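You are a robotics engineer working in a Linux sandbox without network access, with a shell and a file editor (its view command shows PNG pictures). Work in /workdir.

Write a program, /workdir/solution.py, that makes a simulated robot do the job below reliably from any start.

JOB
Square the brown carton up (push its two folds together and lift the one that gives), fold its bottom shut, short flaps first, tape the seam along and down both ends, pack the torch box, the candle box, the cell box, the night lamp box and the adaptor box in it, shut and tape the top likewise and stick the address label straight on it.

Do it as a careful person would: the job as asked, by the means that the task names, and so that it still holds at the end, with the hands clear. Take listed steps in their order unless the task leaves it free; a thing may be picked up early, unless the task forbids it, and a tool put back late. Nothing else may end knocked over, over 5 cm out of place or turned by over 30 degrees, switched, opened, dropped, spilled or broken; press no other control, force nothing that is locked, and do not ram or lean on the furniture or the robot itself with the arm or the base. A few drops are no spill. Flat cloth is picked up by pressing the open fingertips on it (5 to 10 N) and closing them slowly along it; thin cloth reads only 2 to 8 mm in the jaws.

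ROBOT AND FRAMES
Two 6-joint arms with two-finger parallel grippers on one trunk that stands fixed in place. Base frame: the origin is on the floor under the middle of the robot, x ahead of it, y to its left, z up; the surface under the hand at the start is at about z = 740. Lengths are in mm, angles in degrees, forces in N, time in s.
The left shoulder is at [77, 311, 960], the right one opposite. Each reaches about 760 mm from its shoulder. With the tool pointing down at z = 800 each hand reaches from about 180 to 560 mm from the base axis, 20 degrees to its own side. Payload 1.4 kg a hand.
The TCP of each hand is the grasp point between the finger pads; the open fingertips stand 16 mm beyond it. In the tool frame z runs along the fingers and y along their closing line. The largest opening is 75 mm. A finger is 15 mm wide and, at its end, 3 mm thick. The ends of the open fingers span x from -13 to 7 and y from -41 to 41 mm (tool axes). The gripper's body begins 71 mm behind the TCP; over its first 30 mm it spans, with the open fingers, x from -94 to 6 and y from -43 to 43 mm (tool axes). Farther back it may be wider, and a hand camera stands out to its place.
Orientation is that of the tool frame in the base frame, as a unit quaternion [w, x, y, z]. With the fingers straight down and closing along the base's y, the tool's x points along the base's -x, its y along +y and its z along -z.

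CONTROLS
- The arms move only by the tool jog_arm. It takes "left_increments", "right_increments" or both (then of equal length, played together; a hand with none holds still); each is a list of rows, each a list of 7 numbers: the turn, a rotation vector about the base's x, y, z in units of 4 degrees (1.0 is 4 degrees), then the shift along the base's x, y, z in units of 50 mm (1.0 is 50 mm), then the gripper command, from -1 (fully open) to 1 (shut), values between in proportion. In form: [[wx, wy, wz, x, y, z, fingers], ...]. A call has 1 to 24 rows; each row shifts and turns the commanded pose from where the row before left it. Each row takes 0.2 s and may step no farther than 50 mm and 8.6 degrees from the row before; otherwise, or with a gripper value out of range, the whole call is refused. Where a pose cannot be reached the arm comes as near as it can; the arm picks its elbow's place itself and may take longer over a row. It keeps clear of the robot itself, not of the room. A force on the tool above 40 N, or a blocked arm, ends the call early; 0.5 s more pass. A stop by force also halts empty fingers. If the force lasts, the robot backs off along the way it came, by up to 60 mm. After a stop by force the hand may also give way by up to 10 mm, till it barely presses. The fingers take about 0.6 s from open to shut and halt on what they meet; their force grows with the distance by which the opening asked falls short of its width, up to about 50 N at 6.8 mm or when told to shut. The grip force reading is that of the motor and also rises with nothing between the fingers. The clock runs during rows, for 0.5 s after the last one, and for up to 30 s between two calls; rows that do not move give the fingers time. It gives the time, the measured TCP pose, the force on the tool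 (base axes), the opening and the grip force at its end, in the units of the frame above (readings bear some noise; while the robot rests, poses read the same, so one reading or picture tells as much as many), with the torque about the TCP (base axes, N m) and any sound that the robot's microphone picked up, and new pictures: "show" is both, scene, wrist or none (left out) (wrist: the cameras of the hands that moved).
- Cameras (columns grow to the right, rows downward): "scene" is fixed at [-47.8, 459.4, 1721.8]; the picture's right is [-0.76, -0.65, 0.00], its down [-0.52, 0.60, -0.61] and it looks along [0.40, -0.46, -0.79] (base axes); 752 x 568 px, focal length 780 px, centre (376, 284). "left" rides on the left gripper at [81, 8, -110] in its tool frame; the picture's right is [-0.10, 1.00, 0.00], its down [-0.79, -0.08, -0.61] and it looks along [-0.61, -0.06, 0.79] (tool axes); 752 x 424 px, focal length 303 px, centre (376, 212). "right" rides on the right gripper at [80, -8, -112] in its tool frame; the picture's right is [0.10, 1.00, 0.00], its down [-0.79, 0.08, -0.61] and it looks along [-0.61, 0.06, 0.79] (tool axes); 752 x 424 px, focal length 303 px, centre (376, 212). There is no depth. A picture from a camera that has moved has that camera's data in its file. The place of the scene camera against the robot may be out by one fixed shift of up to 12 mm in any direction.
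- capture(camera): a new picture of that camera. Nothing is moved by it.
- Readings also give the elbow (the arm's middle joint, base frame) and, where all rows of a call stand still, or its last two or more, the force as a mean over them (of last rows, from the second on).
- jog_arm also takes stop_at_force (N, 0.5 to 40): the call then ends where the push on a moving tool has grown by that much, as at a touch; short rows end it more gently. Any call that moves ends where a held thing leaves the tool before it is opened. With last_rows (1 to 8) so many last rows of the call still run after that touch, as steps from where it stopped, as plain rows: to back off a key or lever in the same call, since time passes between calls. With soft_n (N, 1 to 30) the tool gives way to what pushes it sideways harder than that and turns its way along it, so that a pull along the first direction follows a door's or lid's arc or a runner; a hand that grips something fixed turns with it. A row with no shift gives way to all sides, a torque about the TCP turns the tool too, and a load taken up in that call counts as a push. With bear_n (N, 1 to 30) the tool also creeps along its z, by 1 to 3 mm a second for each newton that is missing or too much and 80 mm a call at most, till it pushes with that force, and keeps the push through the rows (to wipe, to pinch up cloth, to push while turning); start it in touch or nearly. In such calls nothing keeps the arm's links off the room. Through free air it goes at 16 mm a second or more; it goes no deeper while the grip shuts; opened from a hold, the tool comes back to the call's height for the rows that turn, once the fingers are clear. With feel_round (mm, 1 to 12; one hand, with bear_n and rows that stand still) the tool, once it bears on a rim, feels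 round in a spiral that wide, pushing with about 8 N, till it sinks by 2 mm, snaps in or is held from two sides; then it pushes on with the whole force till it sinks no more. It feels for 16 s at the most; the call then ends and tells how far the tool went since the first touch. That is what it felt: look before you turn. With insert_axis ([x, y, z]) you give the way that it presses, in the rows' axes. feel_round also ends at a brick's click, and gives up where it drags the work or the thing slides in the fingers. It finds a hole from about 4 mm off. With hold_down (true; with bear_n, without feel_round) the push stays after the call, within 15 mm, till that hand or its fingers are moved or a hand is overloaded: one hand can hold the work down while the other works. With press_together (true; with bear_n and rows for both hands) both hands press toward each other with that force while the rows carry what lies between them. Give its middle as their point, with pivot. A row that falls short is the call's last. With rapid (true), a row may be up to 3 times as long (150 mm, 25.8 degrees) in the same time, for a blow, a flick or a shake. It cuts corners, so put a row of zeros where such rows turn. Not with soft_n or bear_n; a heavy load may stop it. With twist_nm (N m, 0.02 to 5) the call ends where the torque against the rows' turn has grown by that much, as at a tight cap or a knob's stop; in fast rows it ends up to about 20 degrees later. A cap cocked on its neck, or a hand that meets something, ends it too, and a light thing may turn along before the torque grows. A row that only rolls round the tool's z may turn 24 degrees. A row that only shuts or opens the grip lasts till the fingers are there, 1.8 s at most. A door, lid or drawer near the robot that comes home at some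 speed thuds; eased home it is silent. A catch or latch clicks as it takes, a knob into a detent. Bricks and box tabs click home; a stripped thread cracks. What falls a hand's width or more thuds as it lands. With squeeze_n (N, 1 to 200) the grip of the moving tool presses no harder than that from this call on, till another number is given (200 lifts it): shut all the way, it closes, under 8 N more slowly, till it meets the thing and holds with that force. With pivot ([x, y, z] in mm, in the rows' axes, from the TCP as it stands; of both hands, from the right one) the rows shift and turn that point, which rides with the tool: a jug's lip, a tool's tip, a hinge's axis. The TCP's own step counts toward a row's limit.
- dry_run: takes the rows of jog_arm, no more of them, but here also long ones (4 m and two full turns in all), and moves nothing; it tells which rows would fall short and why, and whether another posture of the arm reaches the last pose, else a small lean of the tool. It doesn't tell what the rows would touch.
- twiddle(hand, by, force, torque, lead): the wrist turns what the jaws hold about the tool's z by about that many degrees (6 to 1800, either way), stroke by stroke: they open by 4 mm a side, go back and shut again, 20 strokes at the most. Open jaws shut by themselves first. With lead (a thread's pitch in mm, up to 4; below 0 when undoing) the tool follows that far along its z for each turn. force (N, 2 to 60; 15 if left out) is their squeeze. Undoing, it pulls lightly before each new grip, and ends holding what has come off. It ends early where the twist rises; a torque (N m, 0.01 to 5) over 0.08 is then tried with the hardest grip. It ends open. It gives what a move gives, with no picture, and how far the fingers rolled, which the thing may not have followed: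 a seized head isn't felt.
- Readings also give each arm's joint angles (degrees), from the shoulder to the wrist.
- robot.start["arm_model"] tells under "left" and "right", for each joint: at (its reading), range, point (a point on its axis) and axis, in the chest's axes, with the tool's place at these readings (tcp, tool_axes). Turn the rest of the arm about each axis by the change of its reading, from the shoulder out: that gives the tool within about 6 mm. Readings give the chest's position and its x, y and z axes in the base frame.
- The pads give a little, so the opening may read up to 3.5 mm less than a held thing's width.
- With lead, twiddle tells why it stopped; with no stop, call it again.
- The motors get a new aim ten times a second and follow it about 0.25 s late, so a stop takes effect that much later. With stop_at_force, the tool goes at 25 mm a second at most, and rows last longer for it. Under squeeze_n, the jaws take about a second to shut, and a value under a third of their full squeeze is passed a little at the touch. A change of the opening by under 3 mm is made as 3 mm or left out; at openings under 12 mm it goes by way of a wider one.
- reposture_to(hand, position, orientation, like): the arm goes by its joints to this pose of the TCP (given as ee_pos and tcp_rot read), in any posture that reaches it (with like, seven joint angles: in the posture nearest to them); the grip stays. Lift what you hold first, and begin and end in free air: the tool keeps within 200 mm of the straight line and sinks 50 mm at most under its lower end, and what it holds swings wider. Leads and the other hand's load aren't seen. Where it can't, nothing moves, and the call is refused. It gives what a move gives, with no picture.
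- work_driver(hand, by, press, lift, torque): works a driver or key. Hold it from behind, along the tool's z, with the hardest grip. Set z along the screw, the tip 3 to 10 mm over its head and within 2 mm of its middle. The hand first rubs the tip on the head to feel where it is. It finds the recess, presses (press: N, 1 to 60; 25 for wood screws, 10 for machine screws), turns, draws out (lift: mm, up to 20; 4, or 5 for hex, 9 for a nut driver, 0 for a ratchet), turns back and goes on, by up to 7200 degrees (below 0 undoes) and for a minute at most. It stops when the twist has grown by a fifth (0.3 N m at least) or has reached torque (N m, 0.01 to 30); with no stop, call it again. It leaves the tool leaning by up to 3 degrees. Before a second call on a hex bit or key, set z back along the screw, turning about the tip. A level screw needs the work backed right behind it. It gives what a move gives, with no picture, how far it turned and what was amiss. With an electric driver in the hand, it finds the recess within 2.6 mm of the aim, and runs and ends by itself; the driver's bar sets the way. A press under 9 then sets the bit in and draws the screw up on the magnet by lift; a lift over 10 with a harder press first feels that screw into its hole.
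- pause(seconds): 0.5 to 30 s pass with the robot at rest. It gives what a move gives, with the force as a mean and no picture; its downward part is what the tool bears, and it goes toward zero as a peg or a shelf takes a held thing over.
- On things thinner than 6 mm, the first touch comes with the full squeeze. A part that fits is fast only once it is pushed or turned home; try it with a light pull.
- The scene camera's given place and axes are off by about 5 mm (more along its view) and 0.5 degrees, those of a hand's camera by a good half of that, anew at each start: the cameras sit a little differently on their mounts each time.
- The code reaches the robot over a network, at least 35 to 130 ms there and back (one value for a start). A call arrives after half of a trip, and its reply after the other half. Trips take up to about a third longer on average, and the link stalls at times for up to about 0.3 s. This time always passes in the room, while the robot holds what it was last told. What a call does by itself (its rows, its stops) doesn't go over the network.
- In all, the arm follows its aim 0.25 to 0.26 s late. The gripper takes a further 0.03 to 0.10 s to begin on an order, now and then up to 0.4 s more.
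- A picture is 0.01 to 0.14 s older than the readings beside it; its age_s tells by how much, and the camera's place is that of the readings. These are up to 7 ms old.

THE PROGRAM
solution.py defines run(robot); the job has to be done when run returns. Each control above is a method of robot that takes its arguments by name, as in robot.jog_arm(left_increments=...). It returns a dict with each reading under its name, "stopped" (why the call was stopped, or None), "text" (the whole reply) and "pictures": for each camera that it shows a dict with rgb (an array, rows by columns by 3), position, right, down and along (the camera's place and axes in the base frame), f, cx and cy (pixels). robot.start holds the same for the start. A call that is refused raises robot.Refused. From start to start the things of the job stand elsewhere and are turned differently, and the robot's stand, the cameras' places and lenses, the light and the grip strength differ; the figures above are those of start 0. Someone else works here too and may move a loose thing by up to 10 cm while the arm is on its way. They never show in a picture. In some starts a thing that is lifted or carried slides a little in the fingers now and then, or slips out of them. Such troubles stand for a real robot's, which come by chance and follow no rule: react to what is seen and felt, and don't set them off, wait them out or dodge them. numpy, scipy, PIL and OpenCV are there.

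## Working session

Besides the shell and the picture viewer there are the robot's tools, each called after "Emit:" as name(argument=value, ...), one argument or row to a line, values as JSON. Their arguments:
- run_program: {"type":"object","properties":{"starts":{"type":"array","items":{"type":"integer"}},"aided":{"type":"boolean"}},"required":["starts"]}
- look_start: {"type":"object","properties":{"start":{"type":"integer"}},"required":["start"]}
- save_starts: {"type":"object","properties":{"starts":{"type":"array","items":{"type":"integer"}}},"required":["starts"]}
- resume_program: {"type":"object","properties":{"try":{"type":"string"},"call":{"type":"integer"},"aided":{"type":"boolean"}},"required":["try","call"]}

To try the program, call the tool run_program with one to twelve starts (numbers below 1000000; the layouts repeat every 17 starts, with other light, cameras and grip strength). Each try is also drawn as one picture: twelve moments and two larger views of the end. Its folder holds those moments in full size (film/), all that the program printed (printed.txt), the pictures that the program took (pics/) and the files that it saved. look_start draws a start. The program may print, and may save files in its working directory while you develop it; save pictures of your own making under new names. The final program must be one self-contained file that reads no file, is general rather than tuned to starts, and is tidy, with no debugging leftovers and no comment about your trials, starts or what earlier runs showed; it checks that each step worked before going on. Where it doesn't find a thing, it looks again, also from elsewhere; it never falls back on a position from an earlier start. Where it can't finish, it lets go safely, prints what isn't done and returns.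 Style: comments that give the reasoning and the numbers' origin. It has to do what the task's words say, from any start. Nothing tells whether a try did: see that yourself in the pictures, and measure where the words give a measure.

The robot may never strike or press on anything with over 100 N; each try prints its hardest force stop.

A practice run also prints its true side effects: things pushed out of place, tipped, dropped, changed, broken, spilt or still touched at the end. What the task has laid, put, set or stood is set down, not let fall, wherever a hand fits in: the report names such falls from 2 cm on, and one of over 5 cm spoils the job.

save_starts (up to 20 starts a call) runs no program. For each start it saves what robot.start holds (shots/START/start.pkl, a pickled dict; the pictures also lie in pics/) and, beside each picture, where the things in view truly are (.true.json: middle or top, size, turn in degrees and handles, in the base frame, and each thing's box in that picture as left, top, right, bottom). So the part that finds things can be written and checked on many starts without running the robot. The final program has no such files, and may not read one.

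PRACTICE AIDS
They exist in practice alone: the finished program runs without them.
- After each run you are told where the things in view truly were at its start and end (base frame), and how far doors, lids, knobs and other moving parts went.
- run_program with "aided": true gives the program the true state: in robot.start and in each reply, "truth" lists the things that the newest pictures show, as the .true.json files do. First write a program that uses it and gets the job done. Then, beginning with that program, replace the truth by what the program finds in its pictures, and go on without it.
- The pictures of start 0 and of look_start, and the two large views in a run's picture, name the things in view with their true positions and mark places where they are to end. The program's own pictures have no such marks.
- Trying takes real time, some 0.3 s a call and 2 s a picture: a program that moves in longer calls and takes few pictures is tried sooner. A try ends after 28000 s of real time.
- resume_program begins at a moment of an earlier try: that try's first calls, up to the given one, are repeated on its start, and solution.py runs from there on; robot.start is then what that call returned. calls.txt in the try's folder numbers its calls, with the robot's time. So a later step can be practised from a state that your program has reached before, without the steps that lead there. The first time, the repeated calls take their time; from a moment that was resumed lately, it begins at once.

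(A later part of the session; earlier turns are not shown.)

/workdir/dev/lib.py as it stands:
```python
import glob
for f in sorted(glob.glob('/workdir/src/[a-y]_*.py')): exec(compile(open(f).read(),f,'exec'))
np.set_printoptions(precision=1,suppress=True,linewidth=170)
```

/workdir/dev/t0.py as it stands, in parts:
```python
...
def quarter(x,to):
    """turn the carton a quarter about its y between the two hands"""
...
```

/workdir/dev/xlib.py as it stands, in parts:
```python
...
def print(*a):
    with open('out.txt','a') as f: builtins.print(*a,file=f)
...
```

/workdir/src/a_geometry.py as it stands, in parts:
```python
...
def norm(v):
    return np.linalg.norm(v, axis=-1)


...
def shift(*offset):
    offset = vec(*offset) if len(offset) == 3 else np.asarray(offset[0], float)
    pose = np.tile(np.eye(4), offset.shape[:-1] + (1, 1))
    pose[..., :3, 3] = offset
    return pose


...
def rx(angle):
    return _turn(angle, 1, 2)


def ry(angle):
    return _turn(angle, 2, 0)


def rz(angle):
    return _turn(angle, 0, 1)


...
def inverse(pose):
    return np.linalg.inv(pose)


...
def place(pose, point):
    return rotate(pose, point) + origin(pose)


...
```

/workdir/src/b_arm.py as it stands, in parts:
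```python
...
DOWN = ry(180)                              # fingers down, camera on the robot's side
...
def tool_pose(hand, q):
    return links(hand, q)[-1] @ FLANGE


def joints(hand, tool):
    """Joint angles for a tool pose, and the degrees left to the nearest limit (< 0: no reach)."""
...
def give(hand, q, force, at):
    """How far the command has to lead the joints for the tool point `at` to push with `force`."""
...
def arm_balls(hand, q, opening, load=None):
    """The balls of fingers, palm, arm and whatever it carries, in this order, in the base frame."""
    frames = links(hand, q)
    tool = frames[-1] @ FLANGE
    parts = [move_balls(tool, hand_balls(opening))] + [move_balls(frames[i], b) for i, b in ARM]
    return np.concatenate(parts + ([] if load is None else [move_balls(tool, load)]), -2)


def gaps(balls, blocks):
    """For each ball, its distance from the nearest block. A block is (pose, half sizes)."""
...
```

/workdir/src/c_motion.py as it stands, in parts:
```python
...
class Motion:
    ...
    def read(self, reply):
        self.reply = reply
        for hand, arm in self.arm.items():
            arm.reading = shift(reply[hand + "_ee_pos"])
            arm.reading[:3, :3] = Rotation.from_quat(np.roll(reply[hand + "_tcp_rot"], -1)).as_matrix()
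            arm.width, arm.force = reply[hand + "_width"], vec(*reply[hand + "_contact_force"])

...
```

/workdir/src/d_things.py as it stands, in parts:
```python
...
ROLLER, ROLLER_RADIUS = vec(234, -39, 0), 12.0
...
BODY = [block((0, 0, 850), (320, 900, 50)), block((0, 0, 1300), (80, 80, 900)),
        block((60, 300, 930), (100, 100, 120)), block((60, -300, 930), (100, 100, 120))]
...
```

View /tmp/m.png

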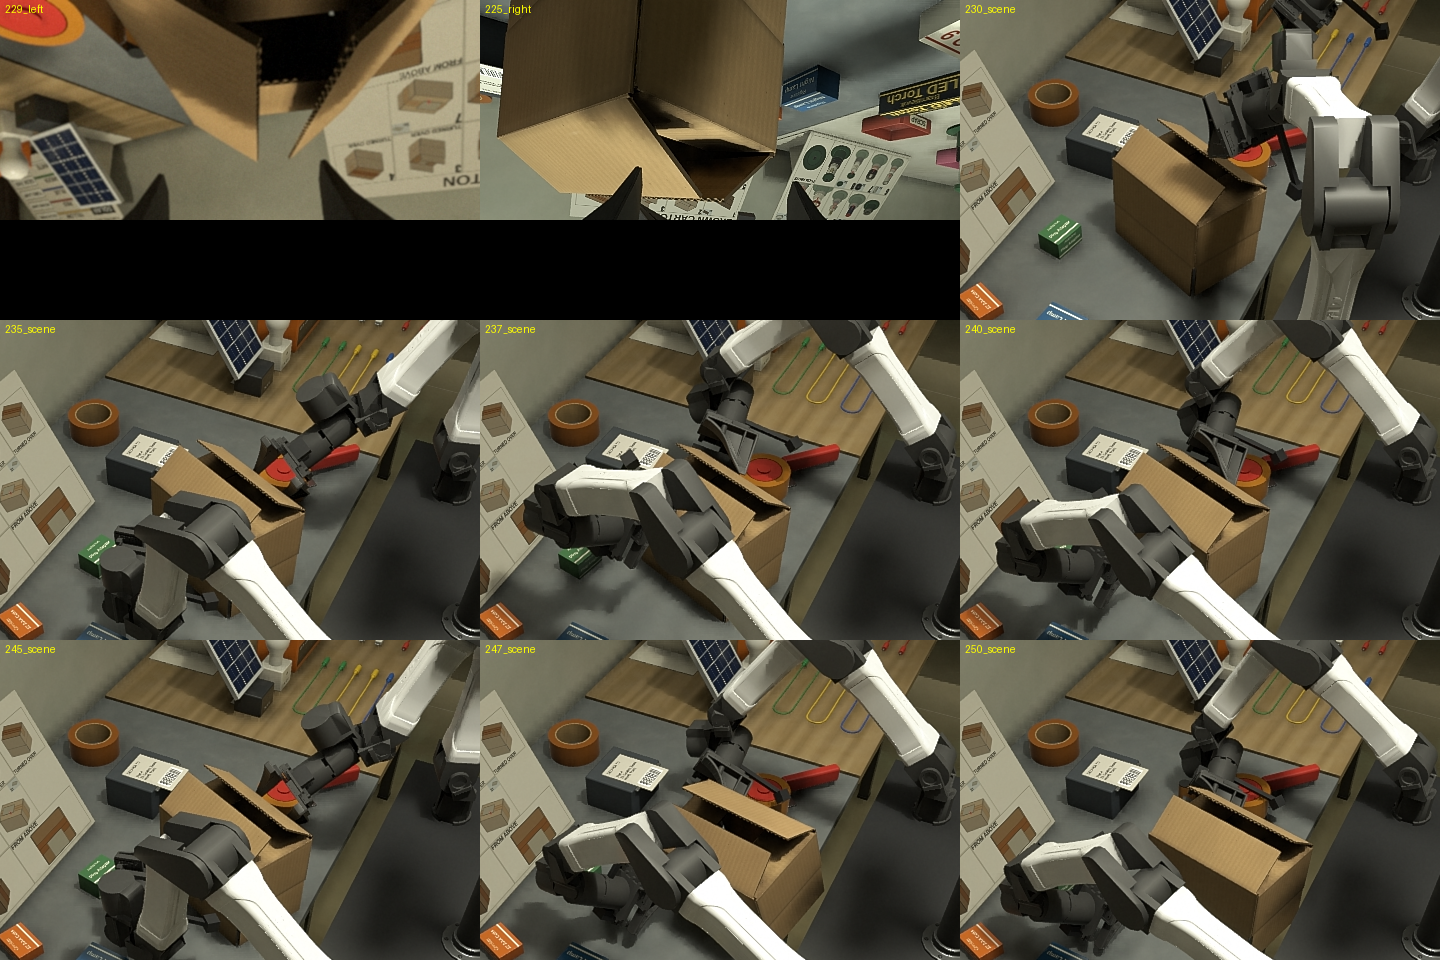

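```bash
cd /workdir
python - <<'E'
exec(open('/workdir/dev/lib.py').read())
for c,az in (((412,-47),-25),((412,20),-30),((430,20),-40)):
 for tau in (-25,0,15,30):
  G=shift(35,0,-2)@ry(-tau)@DOWN@rz(180);o=[]
  for top in (921,849):
   C=shift(*c,top)@rz(az)
   for s,z,phi in ((126,-45,85),(0,12,60),(-126,-45,48)):
    T=C@shift(s,0,z)@ry(phi)@rx(90)@shift(-ROLLER)@G;q,m=joints('right',T);at=place(inverse(G),ROLLER)
    d=[np.linalg.norm(place(tool_pose('right',q+give('right',q,C[:3,k],at)),at)-place(T,at)) for k in range(3)]
    o.append(f'm{m:.0f} b{gaps(np.delete(arm_balls("right",q,22),[87,88,89,90],0),BODY).min():.0f} {d[0]:.0f},{d[1]:.0f},{d[2]:.0f} |')
  print(c,az,tau,*o)
E
sed -n 117,126p runs/026_start5/calls.txt | tr '\n' ';'
```

```text
(412, -47) -25 -25 m-14 b223 10,5,8 | m2 b115 9,4,12 | m-6 b43 7,7,12 | m-26 b225 10,5,8 | m-21 b96 9,5,11 | m-40 b20 7,7,11 |
(412, -47) -25 0 m29 b228 17,5,8 | m30 b163 13,9,16 | m11 b44 10,10,12 | m29 b216 17,5,9 | m17 b109 13,10,16 | m1 b40 10,11,11 |
(412, -47) -25 15 m35 b241 20,7,9 | m43 b174 14,13,16 | m23 b13 12,12,9 | m35 b231 21,8,9 | m28 b152 14,14,16 | m12 b13 12,13,9 |
(412, -47) -25 30 m46 b248 22,11,9 | m58 b157 14,16,14 | m39 b3 14,13,8 | m46 b241 22,11,9 | m41 b157 14,17,15 | m26 b3 14,14,8 |
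(412, 20) -30 -25 m-4 b211 10,5,9 | m11 b138 9,6,13 | m-1 b62 8,7,11 | m-17 b208 11,5,9 | m-9 b106 9,6,13 | m-22 b21 8,7,11 |
(412, 20) -30 0 m43 b223 16,7,10 | m38 b150 11,10,15 | m29 b24 11,10,10 | m38 b208 16,8,11 | m26 b140 11,11,15 | m20 b24 11,11,10 |
(412, 20) -30 15 m48 b235 19,10,11 | m52 b136 12,13,14 | m42 b7 13,11,9 | m48 b225 19,10,11 | m38 b136 12,14,15 | m33 b7 14,12,8 |
(412, 20) -30 30 m51 b235 20,13,10 | m67 b124 13,16,12 | m45 b0 15,12,8 | m56 b236 20,14,11 | m53 b124 13,17,13 | m45 b1 15,13,8 |
(430, 20) -40 -25 m-2 b199 10,5,10 | m15 b151 8,6,13 | m3 b61 8,6,10 | m-16 b189 10,6,10 | m-5 b108 8,7,13 | m-13 b21 9,7,10 |
(430, 20) -40 0 m52 b215 15,9,12 | m43 b141 11,10,14 | m42 b31 12,9,9 | m36 b197 15,9,12 | m32 b141 11,11,14 | m25 b30 12,10,9 |
(430, 20) -40 15 m58 b230 17,11,12 | m58 b130 13,13,13 | m47 b20 14,10,8 | m55 b218 17,12,12 | m44 b129 13,14,13 | m47 b21 15,11,8 |
(430, 20) -40 30 m57 b231 18,14,11 | m64 b120 14,15,11 | m39 b17 16,11,8 | m64 b235 19,15,12 | m61 b121 14,16,11 | m39 b17 16,12,8 |
117 208.7 s jog_arm;118 209.7 s jog_arm;119 210.7 s jog_arm;120 213.1 s jog_arm;121 214.6 s jog_arm;122 214.7 s capture;123 220.2 s jog_arm;124 220.9 s jog_arm;125 222.3 s jog_arm;126 223.8 s jog_arm;
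```

```bash
cd /workdir && ls && ls src dev && wc -l src/* dev/t0.py dev/e2*.py
```

```text
dev
pics
runs
shots
solution.py
src
start0
dev:
cal1.py
cal2.py
cal3.py
cal3b.py
dbg.py
e1.py
e10.py
e11.py
e12.py
e13.py
e14.py
e15.py
e16.py
e17.py
e18.py
e19.py
e2.py
e20.py
e21.py
e22.py
e23.py
e3.py
e4.py
e5.py
e6.py
e7.py
e8.py
e9.py
fake.py
geo.py
kin.py
last.sh
lay.py
lib.py
mk.sh
mk2.sh
mont.py
off5.py
t0.py
tapesearch.py
ts2.py
xlib.py

src:
a_geometry.py
b_arm.py
c_motion.py
d_things.py
e_plan.py
  122 src/a_geometry.py
  118 src/b_arm.py
  159 src/c_motion.py
   99 src/d_things.py
  103 src/e_plan.py
  112 dev/t0.py
   19 dev/e2.py
   12 dev/e20.py
   13 dev/e21.py
   17 dev/e22.py
   22 dev/e23.py
  796 total
```

```bash
cd /workdir && cat src/a_geometry.py src/b_arm.py src/c_motion.py
```

```text
import copy

import cv2
import numpy as np
from scipy import ndimage, optimize
from scipy.spatial.transform import Rotation

# ---------------------------------------------------------------------------------------------
# Geometry. A pose is a 4 x 4 matrix; lengths are in mm and angles in degrees. All functions
# take stacks of their arguments too, so that many candidate moves are judged in one go.
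# ---------------------------------------------------------------------------------------------


def vec(*parts):
    return np.stack(np.broadcast_arrays(*parts), -1).astype(float)


def norm(v):
    return np.linalg.norm(v, axis=-1)


def unit(v):
    v = np.asarray(v, float)
    return v / np.maximum(norm(v), 1e-9)[..., None]


def sin(angle):
    return np.sin(np.radians(angle))


def cos(angle):
    return np.cos(np.radians(angle))


def atan2(y, x):
    return np.degrees(np.arctan2(y, x))


def wrap(angle, period=360):
    return (angle + period / 2) % period - period / 2


def shift(*offset):
    offset = vec(*offset) if len(offset) == 3 else np.asarray(offset[0], float)
    pose = np.tile(np.eye(4), offset.shape[:-1] + (1, 1))
    pose[..., :3, 3] = offset
    return pose


def _turn(angle, i, j):
    pose = np.tile(np.eye(4), np.shape(angle) + (1, 1))
    pose[..., i, i] = pose[..., j, j] = cos(angle)
    pose[..., j, i] = sin(angle)
    pose[..., i, j] = -pose[..., j, i]
    return pose


def rx(angle):
    return _turn(angle, 1, 2)


def ry(angle):
    return _turn(angle, 2, 0)


def rz(angle):
    return _turn(angle, 0, 1)


def twist(motion):
    """The pose made of a shift (three numbers) and a rotation vector (three more)."""
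    pose = shift(motion[:3])
    pose[:3, :3] = cv2.Rodrigues(np.radians(np.asarray(motion[3:6], float)))[0]
    return pose


def rotation_vector(pose):
    return Rotation.from_matrix(pose[..., :3, :3]).as_rotvec(degrees=True)


def inverse(pose):
    return np.linalg.inv(pose)


def origin(pose):
    return pose[..., :3, 3]


def heading(pose):
    return atan2(pose[..., 1, 0], pose[..., 0, 0])


def rotate(pose, v):
    return (pose[..., :3, :3] @ np.asarray(v, float)[..., None])[..., 0]


def place(pose, point):
    return rotate(pose, point) + origin(pose)


def place_all(pose, points):
    """Each of the points (n x 3) under each of the poses."""
    return points @ np.swapaxes(pose[..., :3, :3], -1, -2) + origin(pose)[..., None, :]


def search(merit, low, high, samples=400, rounds=7):
    """The row of numbers between low and high with the greatest merit, and that merit.

    Rows are drawn at random, then ever closer round the best so far."""
    rng = np.random.default_rng(0)
    low, high = np.array(low, float), np.array(high, float)
    rows = rng.uniform(low, high, (samples, len(low)))
    merits = merit(rows)
    for k in range(rounds):
        best = np.argsort(-merits)[:max(3, 16 - 2 * k)]
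        spread = (high - low) * 0.12 * 0.68 ** k
        new = rows[rng.choice(best, 80)] + rng.normal(size=(80, len(low))) * spread
        new = np.clip(new, low, high)
        rows, merits = np.vstack([rows[best], new]), np.r_[merits[best], merit(new)]
    return rows[np.argmax(merits)], merits.max()


# ---------------------------------------------------------------------------------------------
# The arms. Link lengths and ranges are those of robot.start["arm_model"]; its third joint never
# moves and is left out. The elbow stops at about 20 degrees, short of its listed range.
# ---------------------------------------------------------------------------------------------

HANDS = ("left", "right")
OTHER = {"left": "right", "right": "left"}
MIRROR = {"left": -1.0, "right": 1.0}
ARM_BASE = {"left": vec(60, 300, 960), "right": vec(60, -300, 960)}
JOINT_LOW = vec(-148, -88, 20, -88, 2, -118)
JOINT_HIGH = vec(173, 118, 165, 88, 178, 118)
FLANGE = ry(90) @ shift(44, 0, 166.3)       # from the wrist's centre to the TCP
STIFFNESS = vec(80, 80, 80, 10, 10, 10)     # N m per radian: reported force over the joints' lag
DOWN = ry(180)                              # fingers down, camera on the robot's side
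TIP = 16.0                                  # the fingertips lie this far beyond the TCP
FULL_OPENING = 75.0


def links(hand, q):
    """The frame after each of the six joints."""
    q, s = np.moveaxis(np.asarray(q, float), -1, 0), MIRROR[hand]
    frames = [shift(ARM_BASE[hand]) @ rz(s * q[0])]
    for step in (shift(20, 0, 0) @ ry(q[1]), shift(0, 0, 264) @ ry(q[2] - 90),
                 shift(245, 0, 60) @ ry(q[3]), shift(74, 0, 0) @ rz(s * (90 - q[4])), rx(s * q[5])):
        frames.append(frames[-1] @ step)
    return frames


def tool_pose(hand, q):
    return links(hand, q)[-1] @ FLANGE


def joints(hand, tool):
    """Joint angles for a tool pose, and the degrees left to the nearest limit (< 0: no reach)."""
    s, wrist = MIRROR[hand], tool @ inverse(FLANGE)
    x, y, z = np.moveaxis(origin(wrist) - ARM_BASE[hand], -1, 0)
    azimuth = atan2(y, x)
    m = rz(-azimuth) @ wrist
    yaw = np.degrees(np.arcsin(np.clip(m[..., 1, 0], -1, 1)))
    pitch = wrap(atan2(-m[..., 2, 0], m[..., 0, 0]) - 60) + 60
    roll = atan2(-m[..., 1, 2], m[..., 1, 1])
    out, up = np.hypot(x, y) - 20 - 74 * cos(pitch), z + 74 * sin(pitch)
    upper, fore, span = 264.0, np.hypot(245, 60), np.hypot(out, up)
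    bend = np.degrees(np.arccos(np.clip((span**2 - upper**2 - fore**2) / (2 * upper * fore), -1, 1)))
    shoulder = atan2(out, up) - atan2(fore * sin(bend), upper + fore * cos(bend))
    elbow = bend + atan2(60, 245)
    q = vec(s * azimuth, shoulder, elbow, pitch + 90 - shoulder - elbow, 90 - s * yaw, s * roll)
    spare = np.minimum(q - JOINT_LOW, JOINT_HIGH - q).min(-1)
    return q, spare - np.maximum(0, span - upper - fore) / 3


def give(hand, q, force, at):
    """How far the command has to lead the joints for the tool point `at` to push with `force`."""
    s, frames = MIRROR[hand], links(hand, q)
    point = place(frames[-1] @ FLANGE, at)
    axes = ((2, s), (1, 1), (1, 1), (1, 1), (2, -s), (0, s))
    torque = [sign * (np.cross(f[..., :3, axis], point - origin(f)) * force).sum(-1) / 1000
              for f, (axis, sign) in zip(frames, axes)]
    return np.degrees(vec(*torque) / STIFFNESS)


def _row(start, end, count):
    return np.linspace(start, end, count)


# Balls (x, y, z, radius) that fill the hand, measured in pictures of one hand taken by the other.
# A finger is a wedge, straight on the camera's side; its y counts from its inner face.
FINGER = np.vstack([_row((7 - r, y, z, r), (back, y, z, r), count) for z, y, r, back, count in (
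    (13.5, 1, 2.5, -5, 3), (7, 1.5, 3, -10, 3), (0, 2, 3.5, -15, 4), (-8, 3, 4, -21, 4),
    (-18, 4.5, 5.5, -29, 4), (-30, 6.5, 7, -40, 4), (-44, 9, 9.5, -62, 5), (-60, 11, 12, -81, 5))])
PALM = np.vstack(
    [_row((x, -33, -79, 11), (x, 33, -79, 11), 4) for x in (-84, -44, -4)]      # finger rails
    + [_row((-44, 0, -105, 31), (-44, 0, -166, 31), 3), [(-78, 0, -95, 17)],    # motors
       _row((-6, 0, -122, 8), (64, 0, -120, 8), 6), [(86, 0, -117, 21)]])       # stalk and camera
ARM = ((1, _row((0, 0, 90, 35), (0, 0, 264, 45), 4)),                           # (link, its balls)
       (2, _row((40, 0, 50, 36), (245, 0, 60, 36), 6)),
       (3, np.array([(74, 0, 55, 38), (35, 0, 35, 28)], float)))


def hand_balls(opening):
    finger = FINGER + [0, opening / 2, 0, 0]
    return np.vstack([finger, finger * [1, -1, 1, 1], PALM])


def move_balls(pose, balls):
    centres = place_all(pose, balls[:, :3])
    return np.concatenate([centres, np.broadcast_to(balls[:, 3:], centres.shape[:-1] + (1,))], -1)


def arm_balls(hand, q, opening, load=None):
    """The balls of fingers, palm, arm and whatever it carries, in this order, in the base frame."""
    frames = links(hand, q)
    tool = frames[-1] @ FLANGE
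    parts = [move_balls(tool, hand_balls(opening))] + [move_balls(frames[i], b) for i, b in ARM]
    return np.concatenate(parts + ([] if load is None else [move_balls(tool, load)]), -2)


def gaps(balls, blocks):
    """For each ball, its distance from the nearest block. A block is (pose, half sizes)."""
    centres, nearest = balls[..., :3].astype(np.float32), np.float32(500)
    for pose, half in blocks:
        pose = pose.astype(np.float32)
        d = np.abs((centres - origin(pose)[..., None, :]) @ pose[..., :3, :3]) - np.float32(half)
        x, y, z = np.moveaxis(d, -1, 0)
        outside = np.sqrt(np.maximum(x, 0) ** 2 + np.maximum(y, 0) ** 2 + np.maximum(z, 0) ** 2)
        nearest = np.minimum(nearest, outside + np.minimum(np.maximum(np.maximum(x, y), z), 0))
    return nearest - balls[..., 3]


def gap_between(a, b):
    """The distance between two sets of balls."""
    a, b = a.astype(np.float32), b.astype(np.float32)
    pa, pb = a[..., :3], b[..., :3]
    square = ((pa**2).sum(-1)[..., :, None] + (pb**2).sum(-1)[..., None, :]
              - 2 * pa @ np.swapaxes(pb, -1, -2))
    return (np.sqrt(np.abs(square)) - a[..., :, None, 3] - b[..., None, :, 3]).min((-1, -2))


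# ---------------------------------------------------------------------------------------------
# Moving. The joints are soft, so the command leads them: by their give under the force that is
# wanted, by their friction, and by whatever lag the last reading still showed.
# ---------------------------------------------------------------------------------------------

FRICTION = vec(0.15, 0.5, 0.35, 0.25, 0.25, 0.25)   # degrees by which a moving joint trails
ROW_TIME, ROW_SHIFT, ROW_TURN, ROWS = 0.2, 48.0, 8.3, 24
NO_PUSH = (vec(0, 0, 0), vec(0, 0, 0))


class Trouble(Exception):
    """A step has not worked."""


class Arm:
    """What is known about one arm."""

    def __init__(self, hand):
        self.hand = hand
        self.offset = np.zeros(6)       # true joint angles less their readings
        self.reading = self.command = None
        self.opening = self.width = FULL_OPENING
        self.force = np.zeros(3)
        self.lag = np.zeros(6)
        self.sense = np.zeros(6)        # the way in which each joint last moved
        self.push = NO_PUSH             # (force in base axes, point in the tool frame)
        self.weight = NO_PUSH           # likewise, to bear what is carried
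        self.load = None                # balls that fill what is carried, in the tool frame

    @property
    def q(self):
        return joints(self.hand, self.reading)[0] + self.offset

    @property
    def pose(self):
        return tool_pose(self.hand, self.q)

    def lead(self, q, push):
        return give(self.hand, q, *push) + give(self.hand, q, *self.weight) - self.offset

    def commands(self, path, push):
        """The joint commands that take the arm through the joint angles of `path`."""
        out, before = [joints(self.hand, self.command)[0]], self.q
        for q in path:
            self.sense = np.where(np.abs(q - before) > 0.15, np.sign(q - before), self.sense)
            out.append(np.clip(q + self.lead(q, push) + self.lag + FRICTION * self.sense,
                               JOINT_LOW + [0, 0, 2, 0, 0, 0], JOINT_HIGH))
            before = q
        self.push = push
        return np.array(out)

    def lag_now(self):
        return (joints(self.hand, self.command)[0] - self.q - self.lead(self.q, self.push)
                - FRICTION * self.sense)


class Motion:
    """Both arms, moved along paths of joint angles."""

    def __init__(self, robot):
        self.robot = robot
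        self.arm = {hand: Arm(hand) for hand in HANDS}
        self.read(robot.start)
        for arm in self.arm.values():
            arm.command, arm.opening = arm.reading, arm.width

    def read(self, reply):
        self.reply = reply
        for hand, arm in self.arm.items():
            arm.reading = shift(reply[hand + "_ee_pos"])
            arm.reading[:3, :3] = Rotation.from_quat(np.roll(reply[hand + "_tcp_rot"], -1)).as_matrix()
            arm.width, arm.force = reply[hand + "_width"], vec(*reply[hand + "_contact_force"])

    def send(self, poses, **options):
        """Command these poses, one a row. False if the robot ended early."""
        rows = {}
        for hand, way in poses.items():
            arm, way = self.arm[hand], np.concatenate([[self.arm[hand].command], way])
            turns = rotation_vector(way[1:] @ inverse(way[:-1])) / 4
            fingers = np.full((len(turns), 1), np.clip(1 - 2 * arm.opening / FULL_OPENING, -1, 1))
            rows[hand] = np.hstack([turns, np.diff(origin(way), axis=0) / 50, fingers]).tolist()
            arm.command = way[-1]
        for first in range(0, len(turns), ROWS):
            part = {hand + "_increments": r[first:first + ROWS] for hand, r in rows.items()}
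            self.read(self.robot.jog_arm(**part, **options))
            if self.reply["stopped"] or "out of reach" in self.reply["text"]:
                log("ENDED", self.reply["stopped"], [l for l in self.reply["text"].split("\n") if "reach" in l])
                for hand in poses:
                    self.anchor(hand)
                return False
        return True

    def anchor(self, hand):
        """After a call has ended early the command is unknown; this sets it to the reading."""
        arm, reply = self.arm[hand], self.reply
        arm.command, arm.lag, arm.push = arm.reading, np.zeros(6), NO_PUSH
        try:
            self.read(self.robot.reposture_to(
                hand=hand, position=list(reply[hand + "_ee_pos"]),
                orientation=list(reply[hand + "_tcp_rot"]), like=list(reply[hand + "_joint angles"])))
        except self.robot.Refused:
            arm.command = tool_pose(hand, arm.q - arm.offset + give(hand, arm.q, -arm.force, (0, 0, 0)))

    def follow(self, paths, pushes=None, speed=80.0, learn=0.0):
        """Take the arms through equally long paths of joint angles, ending with the given pushes.

        `learn` is the share of the remaining error that later commands make up for."""
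        knots = {h: self.arm[h].commands(path, (pushes or {}).get(h, NO_PUSH))
                 for h, path in paths.items()}
        count = len(next(iter(knots.values())))

        def poses_at(times):
            return {h: tool_pose(h, vec(*[np.interp(times, range(count), j) for j in k.T]))
                    for h, k in knots.items()}

        fine = np.linspace(0, count - 1, 24 * count)
        step = min(ROW_SHIFT, speed * ROW_TIME)
        turn = min(ROW_TURN, step / 3)      # a degree swings the wrist by about 3 mm
        lengths = np.max([np.maximum(norm(np.diff(origin(p), axis=0)) / step,
                                     norm(rotation_vector(p[1:] @ inverse(p[:-1]))) / turn)
                          for p in poses_at(fine).values()], 0)
        along = np.r_[0, np.cumsum(lengths + 1e-9)]
        # Fast moves begin and end with shorter rows, so that the soft wrist does not swing.
        ramp = [0.3, 0.65] if speed > 100 and along[-1] > 1 else []
        sizes = np.cumsum(ramp + [1] * int(np.ceil(along[-1] - 2 * sum(ramp))) + ramp[::-1])
        done = self.send(poses_at(np.interp(sizes / sizes[-1] * along[-1], along, fine)))
        for hand in paths if done else ():
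            arm = self.arm[hand]
            arm.lag = arm.lag + learn * (arm.lag_now() - arm.lag)
        return done

    def move(self, poses, pushes=None, speed=80.0, learn=0.0):
        """The same for one tool pose, or a list of them, for each hand."""
        paths = {h: joints(h, np.reshape(p, (-1, 4, 4)))[0] for h, p in poses.items()}
        return self.follow(paths, pushes, speed, learn)

    def settle(self, poses, within=1.5, speed=80.0):
        """Go to poses in free air and correct until the fingertips are there."""
        for _ in range(4):
            self.move(poses, speed=speed, learn=0.9)
            if all(norm(origin(self.arm[h].pose) - origin(p)) < within for h, p in poses.items()):
                break

    def relax(self, *hands):
        """Forget the lag that was learnt under a load."""
        for hand in hands:
            self.arm[hand].lag = np.zeros(6)

    def fingers(self, hand, opening, squeeze=200):
        """Open or shut one hand at rest; gives the width that it then reads."""
        arm = self.arm[hand]
        arm.opening = opening
        self.send({hand: [arm.command] * 3}, squeeze_n=squeeze)
        return arm.width

    def wait(self, seconds):
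        self.read(self.robot.pause(seconds=seconds))
```

```bash
cd /workdir && cat src/d_things.py src/e_plan.py dev/dbg.py dev/mk2.sh
```

```text
# ---------------------------------------------------------------------------------------------
# The things of the job, each made of blocks. Their sizes are those of the real things.
# ---------------------------------------------------------------------------------------------

TABLE = 740.0
LENGTH, WIDTH, DEPTH, FLAP, CARD = 220.0, 150.0, 102.0, 75.0, 3.5   # from crease to crease
FAR, LEFT, NEAR, RIGHT = range(4)       # the carton's sides, counted round its z from its +x
UPPER, LOWER = range(2)
BOXES = {"torch box": (125, 38, 38), "candle box": (130, 46, 30), "cell box": (68, 48, 24),
         "night lamp box": (75, 50, 40), "adaptor box": (66, 50, 40)}

# The tape gun lies on its side. Its origin is the middle of the handle; x runs toward the roller.
GUN_LEVEL = TABLE + 29
HANDLE = vec(128, 22, 36)
ROLL, ROLL_RADIUS = vec(130, 22, 0), 54.0
ROLLER, ROLLER_RADIUS = vec(234, -39, 0), 12.0
GUN_WEIGHT, GUN_BALANCE = 4.0, vec(135, 15, 0)


def block(middle, size):
    return shift(middle), vec(*size) / 2


# The robot's own deck, mast and arm mounts, which it refuses to touch.
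BODY = [block((0, 0, 850), (320, 900, 50)), block((0, 0, 1300), (80, 80, 900)),
        block((60, 300, 930), (100, 100, 120)), block((60, -300, 930), (100, 100, 120))]


class Thing:
    """A rigid thing."""

    def __init__(self, pose, parts):
        self.pose, self.parts = pose, parts

    def blocks(self):
        return [(self.pose @ pose, half) for pose, half in self.parts]

    def but(self, **changes):
        other = copy.deepcopy(self)
        vars(other).update(changes)
        return other


def gun_at(pose):
    return Thing(pose, [block((0, 0, 0), HANDLE), block(ROLL, (96, 96, 58)),
                        block(ROLLER + (-18, 12, 0), (60, 48, 58))])


class Carton(Thing):
    """A tube of four walls with a flap at both ends of each.

    The origin is the tube's middle, z its axis and x the way of the seams. `corner` is the angle
    between the walls; `flaps[level, side]` is 0 in line with the wall and 90 when shut."""

    def __init__(self, pose, corner=90.0):
        self.pose, self.corner, self.flaps = pose, corner, np.zeros((2, 4))

    def wall(self, side):
        """The frame on the middle of a wall's inner face, with x pointing outward."""
        half_turn = self.pose @ rz(180 * (side // 2))
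        if side in (FAR, NEAR):
            return half_turn @ shift(LENGTH / 2, 0, 0) @ rz(self.corner - 90)
        return half_turn @ shift(vec(cos(self.corner), sin(self.corner), 0) * WIDTH / 2) @ rz(90)

    def flap(self, side, level=UPPER, angle=None):
        """The frame on a flap's crease, with z running up the flap."""
        angle = self.flaps[level, side] if angle is None else angle
        crease = DEPTH / 2 - (4 if side in (FAR, NEAR) else 0)    # short flaps lie under long ones
        return self.wall(side) @ rx(180 * level) @ shift(0, 0, crease) @ ry(-angle)

    def panel(self, side, level=None):
        """The block of a wall or, given a level, of a flap."""
        span = WIDTH if side in (FAR, NEAR) else LENGTH
        if level is None:
            return self.wall(side) @ shift(CARD / 2, 0, 0), vec(CARD, span, DEPTH) / 2
        span -= 2 * CARD if side in (FAR, NEAR) else 0
        return self.flap(side, level) @ shift(CARD / 2, 0, FLAP / 2), vec(CARD, span, FLAP) / 2

    def blocks(self, without=()):
        return [self.panel(side, level) for side in range(4) for level in (None, UPPER, LOWER)
                if (side, level) not in without]

    def folded(self, sides, angle):
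        other = self.but()
        other.flaps[UPPER, list(sides)] = angle
        return other


def fill(blocks, spacing):
    """Balls spread through the blocks, about `spacing` apart."""
    balls = []
    for pose, half in blocks:
        radius = np.clip(half.min(), 5, spacing / 2)
        inner = np.maximum(half - 0.7 * radius, 0) * (half > radius)
        grid = np.meshgrid(*[np.linspace(-i, i, int(np.ceil(2 * i / spacing)) + 1) for i in inner])
        balls.append(move_balls(pose, vec(*grid, radius).reshape(-1, 4)))
    return np.vstack(balls)


# ---------------------------------------------------------------------------------------------
# Planning. A step fixes where the fingertips go; how the hand leans and rolls there is searched
# for. Every near miss adds to a risk, which reaches 1 where something would touch.
# ---------------------------------------------------------------------------------------------

FINGER_COUNT = 2 * len(FINGER)
HAND_COUNT = FINGER_COUNT + len(PALM)
UPPER_ARM = slice(HAND_COUNT, HAND_COUNT + len(ARM[0][1]))
ARM_COUNT = HAND_COUNT + sum(len(balls) for _, balls in ARM)


def nearness(gap, scale):
    return np.exp(np.minimum(-np.asarray(gap, float) / scale, 200))


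def sparse(balls):
    """Fewer balls for the fingers, enough to keep two arms apart."""
    return np.concatenate([balls[..., :FINGER_COUNT:3, :], balls[..., FINGER_COUNT:, :]], -2)


class Planner(Motion):
    """Motion that keeps clear of the things on the table."""

    def __init__(self, robot):
        super().__init__(robot)
        self.things = {}

    def blocks(self, *without):
        return [b for name, thing in self.things.items() if name not in without for b in thing.blocks()]

    def balls(self, hand):
        arm = self.arm[hand]
        return arm_balls(hand, arm.q, arm.width, arm.load)

    def arm_risk(self, balls, blocks, touched=()):
        """The risk for one arm among blocks. Only the fingers may meet those that are `touched`."""
        low, high = (f(balls[..., :3].reshape(-1, 3), 0) for f in (np.min, np.max))
        near = [b for b in blocks if b[0].ndim > 2
                or norm(origin(b[0]) - np.clip(origin(b[0]), low, high)) < norm(b[1]) + 70]
        gap, body = gaps(balls, near), gaps(balls[..., FINGER_COUNT:, :], BODY)
        body[..., UPPER_ARM.start - FINGER_COUNT:UPPER_ARM.stop - FINGER_COUNT] = 100
        gap[..., FINGER_COUNT:] = np.minimum(gap[..., FINGER_COUNT:], body)
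        rest = balls[..., FINGER_COUNT:ARM_COUNT, :]
        rest = np.minimum(gaps(rest, touched), rest[..., 2] - rest[..., 3] - TABLE)
        gap[..., FINGER_COUNT:ARM_COUNT] = np.minimum(gap[..., FINGER_COUNT:ARM_COUNT], rest)
        # The scales grow with the error in where each part truly is.
        parts = np.split(gap, [FINGER_COUNT, HAND_COUNT, ARM_COUNT], -1)
        return sum(nearness(p.min(-1), scale) for p, scale in zip(parts, (2, 4, 7, 5)) if p.size)

    def risk(self, tools, opening, blocks, touched=(), load=None, alone=False):
        """The risk with the hands at these poses. A hand that isn't named stays, unless `alone`."""
        total, balls = 0, {}
        for hand, tool in tools.items():
            q, spare = joints(hand, tool)
            balls[hand] = arm_balls(hand, q, opening[hand] if isinstance(opening, dict) else opening,
                                    (load or {}).get(hand))
            total = total + nearness(spare - 3, 3) + self.arm_risk(balls[hand], blocks, touched)
        if not alone:
            pair = [sparse(balls[h] if h in balls else self.balls(h)) for h in HANDS]
            total = total + nearness(gap_between(*pair), 5)
        return total

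    @staticmethod
    def choose(risk, low, high, what, samples=300, rounds=7):
        row, merit = search(lambda rows: -np.log(risk(rows) + 1e-6), low, high, samples, rounds)
        log("  plan", what, row, "risk %.2f" % np.exp(-merit))
        if merit < -np.log(0.3): explain(risk, row)  # DEBUG
        if merit < -np.log(4):
            raise Trouble("no room to " + what)
        return row

    def travel(self, hand, goal, speed=240.0, opening=None):
        """Go to a pose through free air: straight in the joints, or bulging round what is between."""
        arm, blocks = self.arm[hand], self.blocks()
        arm.opening = arm.opening if opening is None else opening
        start, end, other = arm.q, joints(hand, goal)[0], sparse(self.balls(OTHER[hand]))
        share = np.linspace(0, 1, int(np.clip(np.abs(end - start).max() / 5, 6, 16)) + 1)[:, None]
        share = (1 - np.cos(np.pi * share)) / 2

        def way(bulge):
            return start + (end - start) * share + np.sqrt(np.sin(np.pi * share)) * bulge[..., None, :]

        def risks(bulge):
            q = way(bulge)
            balls = arm_balls(hand, q, max(arm.width, arm.opening), arm.load)
            return (self.arm_risk(balls + (0, 0, 0, 6), blocks)
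                    + nearness((balls[..., 2] - balls[..., 3]).min(-1) - TABLE, 5)
                    + nearness(gap_between(sparse(balls), other) - 10, 5)
                    + nearness(np.minimum(q - JOINT_LOW, JOINT_HIGH - q).min(-1) - 2, 1))

        straight = risks(np.zeros(6))
        # Close to an end the way can't be much clearer than that end is.
        bearable = 0.15 + 1.5 * (straight[0] * (share[:, 0] < 0.1) + straight[-1] * (share[:, 0] > 0.9))
        bulge = np.zeros(6)
        if (straight > bearable).any():
            most = vec(35, 45, 45, 60, 45, 60)
            bulge = self.choose(lambda b: 0.15 * (risks(b) / bearable)[:, 1:-1].max(-1)
                                + 0.2 * ((b / most) ** 2).sum(-1), -most, most, "move the arm", 100, 5)
        self.relax(hand)
        if not self.follow({hand: way(bulge)[1:]}, speed=speed, learn=0.7):
            raise Trouble("the arm was stopped on its way")


import pickle, builtins
np.set_printoptions(precision=1, suppress=True, linewidth=200)
def log(*a):
    with open('out.txt','a') as f: builtins.print(*[round(float(x),1) if isinstance(x,(float,np.floating)) else x for x in a],file=f)
def truth(rep): return {t['name']:t for t in rep.get('truth',[])}
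def brief(rep, pat='carton'):
    T=truth(rep); o=[]
    for n,t in sorted(T.items()):
        if not any(p in n for p in pat.split('|')) or 'leaflet' in n or 'inside' in n: continue
        if 'now' in t: o.append('' if abs(t['now'])<.5 or 'back wall' in n else ''.join(w[0] for w in n.split()[2:])+f"={t['now']:.1f}")
        else: o.append(f"{n}:{[int(v) for v in t['centre']]} yaw {t.get('yaw')} tilt {t.get('tilt')}")
    log('   T',' '.join(filter(None,o))); return T
OFF5={'left':np.array([0.36,-0.79,1.17,-1.57,1.11,0.12]),'right':np.array([-0.09,1.81,-2.14,1.5,0.31,0.03])}
class Spy:
    """counts calls, logs unusual reply lines"""
    def __init__(s,r): s.r=r;s.n=0;s.start=r.start;s.Refused=r.Refused
    def __getattr__(s,name):
        def f(**k):
            rep=getattr(s.r,name)(**k);s.n+=1
            if name!='capture':
                pickle.dump([{k:v for k,v in rep.items() if k!='pictures'}],open('log.pkl','wb')) if 'left_ee_pos' in rep else 0
                for l in rep['text'].split('\n'):
                    if l and not l.startswith(('left_','right_','chest','time','left joints allow','right joints allow','truth','stops so')): log('  >>',s.n,l[:200])
            return rep
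        return f
def explain(risk,row):
    import sys
    g=risk.__globals__;old=g['nearness'];o=[]
    def spy(gap,scale):
        v=old(gap,scale)
        if np.max(v)>.1:
            n=sys._getframe(1).f_code.co_name
            o.append(f"{ {('<genexpr>',2):'finger',('<genexpr>',4):'palm',('<genexpr>',7):'arm',('<genexpr>',5):'load',('risk',3):'joint',('risk',5):'pair'}.get((n,scale),n+str(scale))}{np.min(gap):.0f}")
        if sys._getframe(1).f_code.co_name=='risk' and scale==3: o.insert(len(o)-(np.max(v)>.1),'|')
        return v
    g['nearness']=spy;risk(row[None]);g['nearness']=old;log('     why',*o)
#!/bin/bash
cd /workdir; (cat src/[a-y]_*.py dev/dbg.py; cd dev; cat "$@") > solution.py
```

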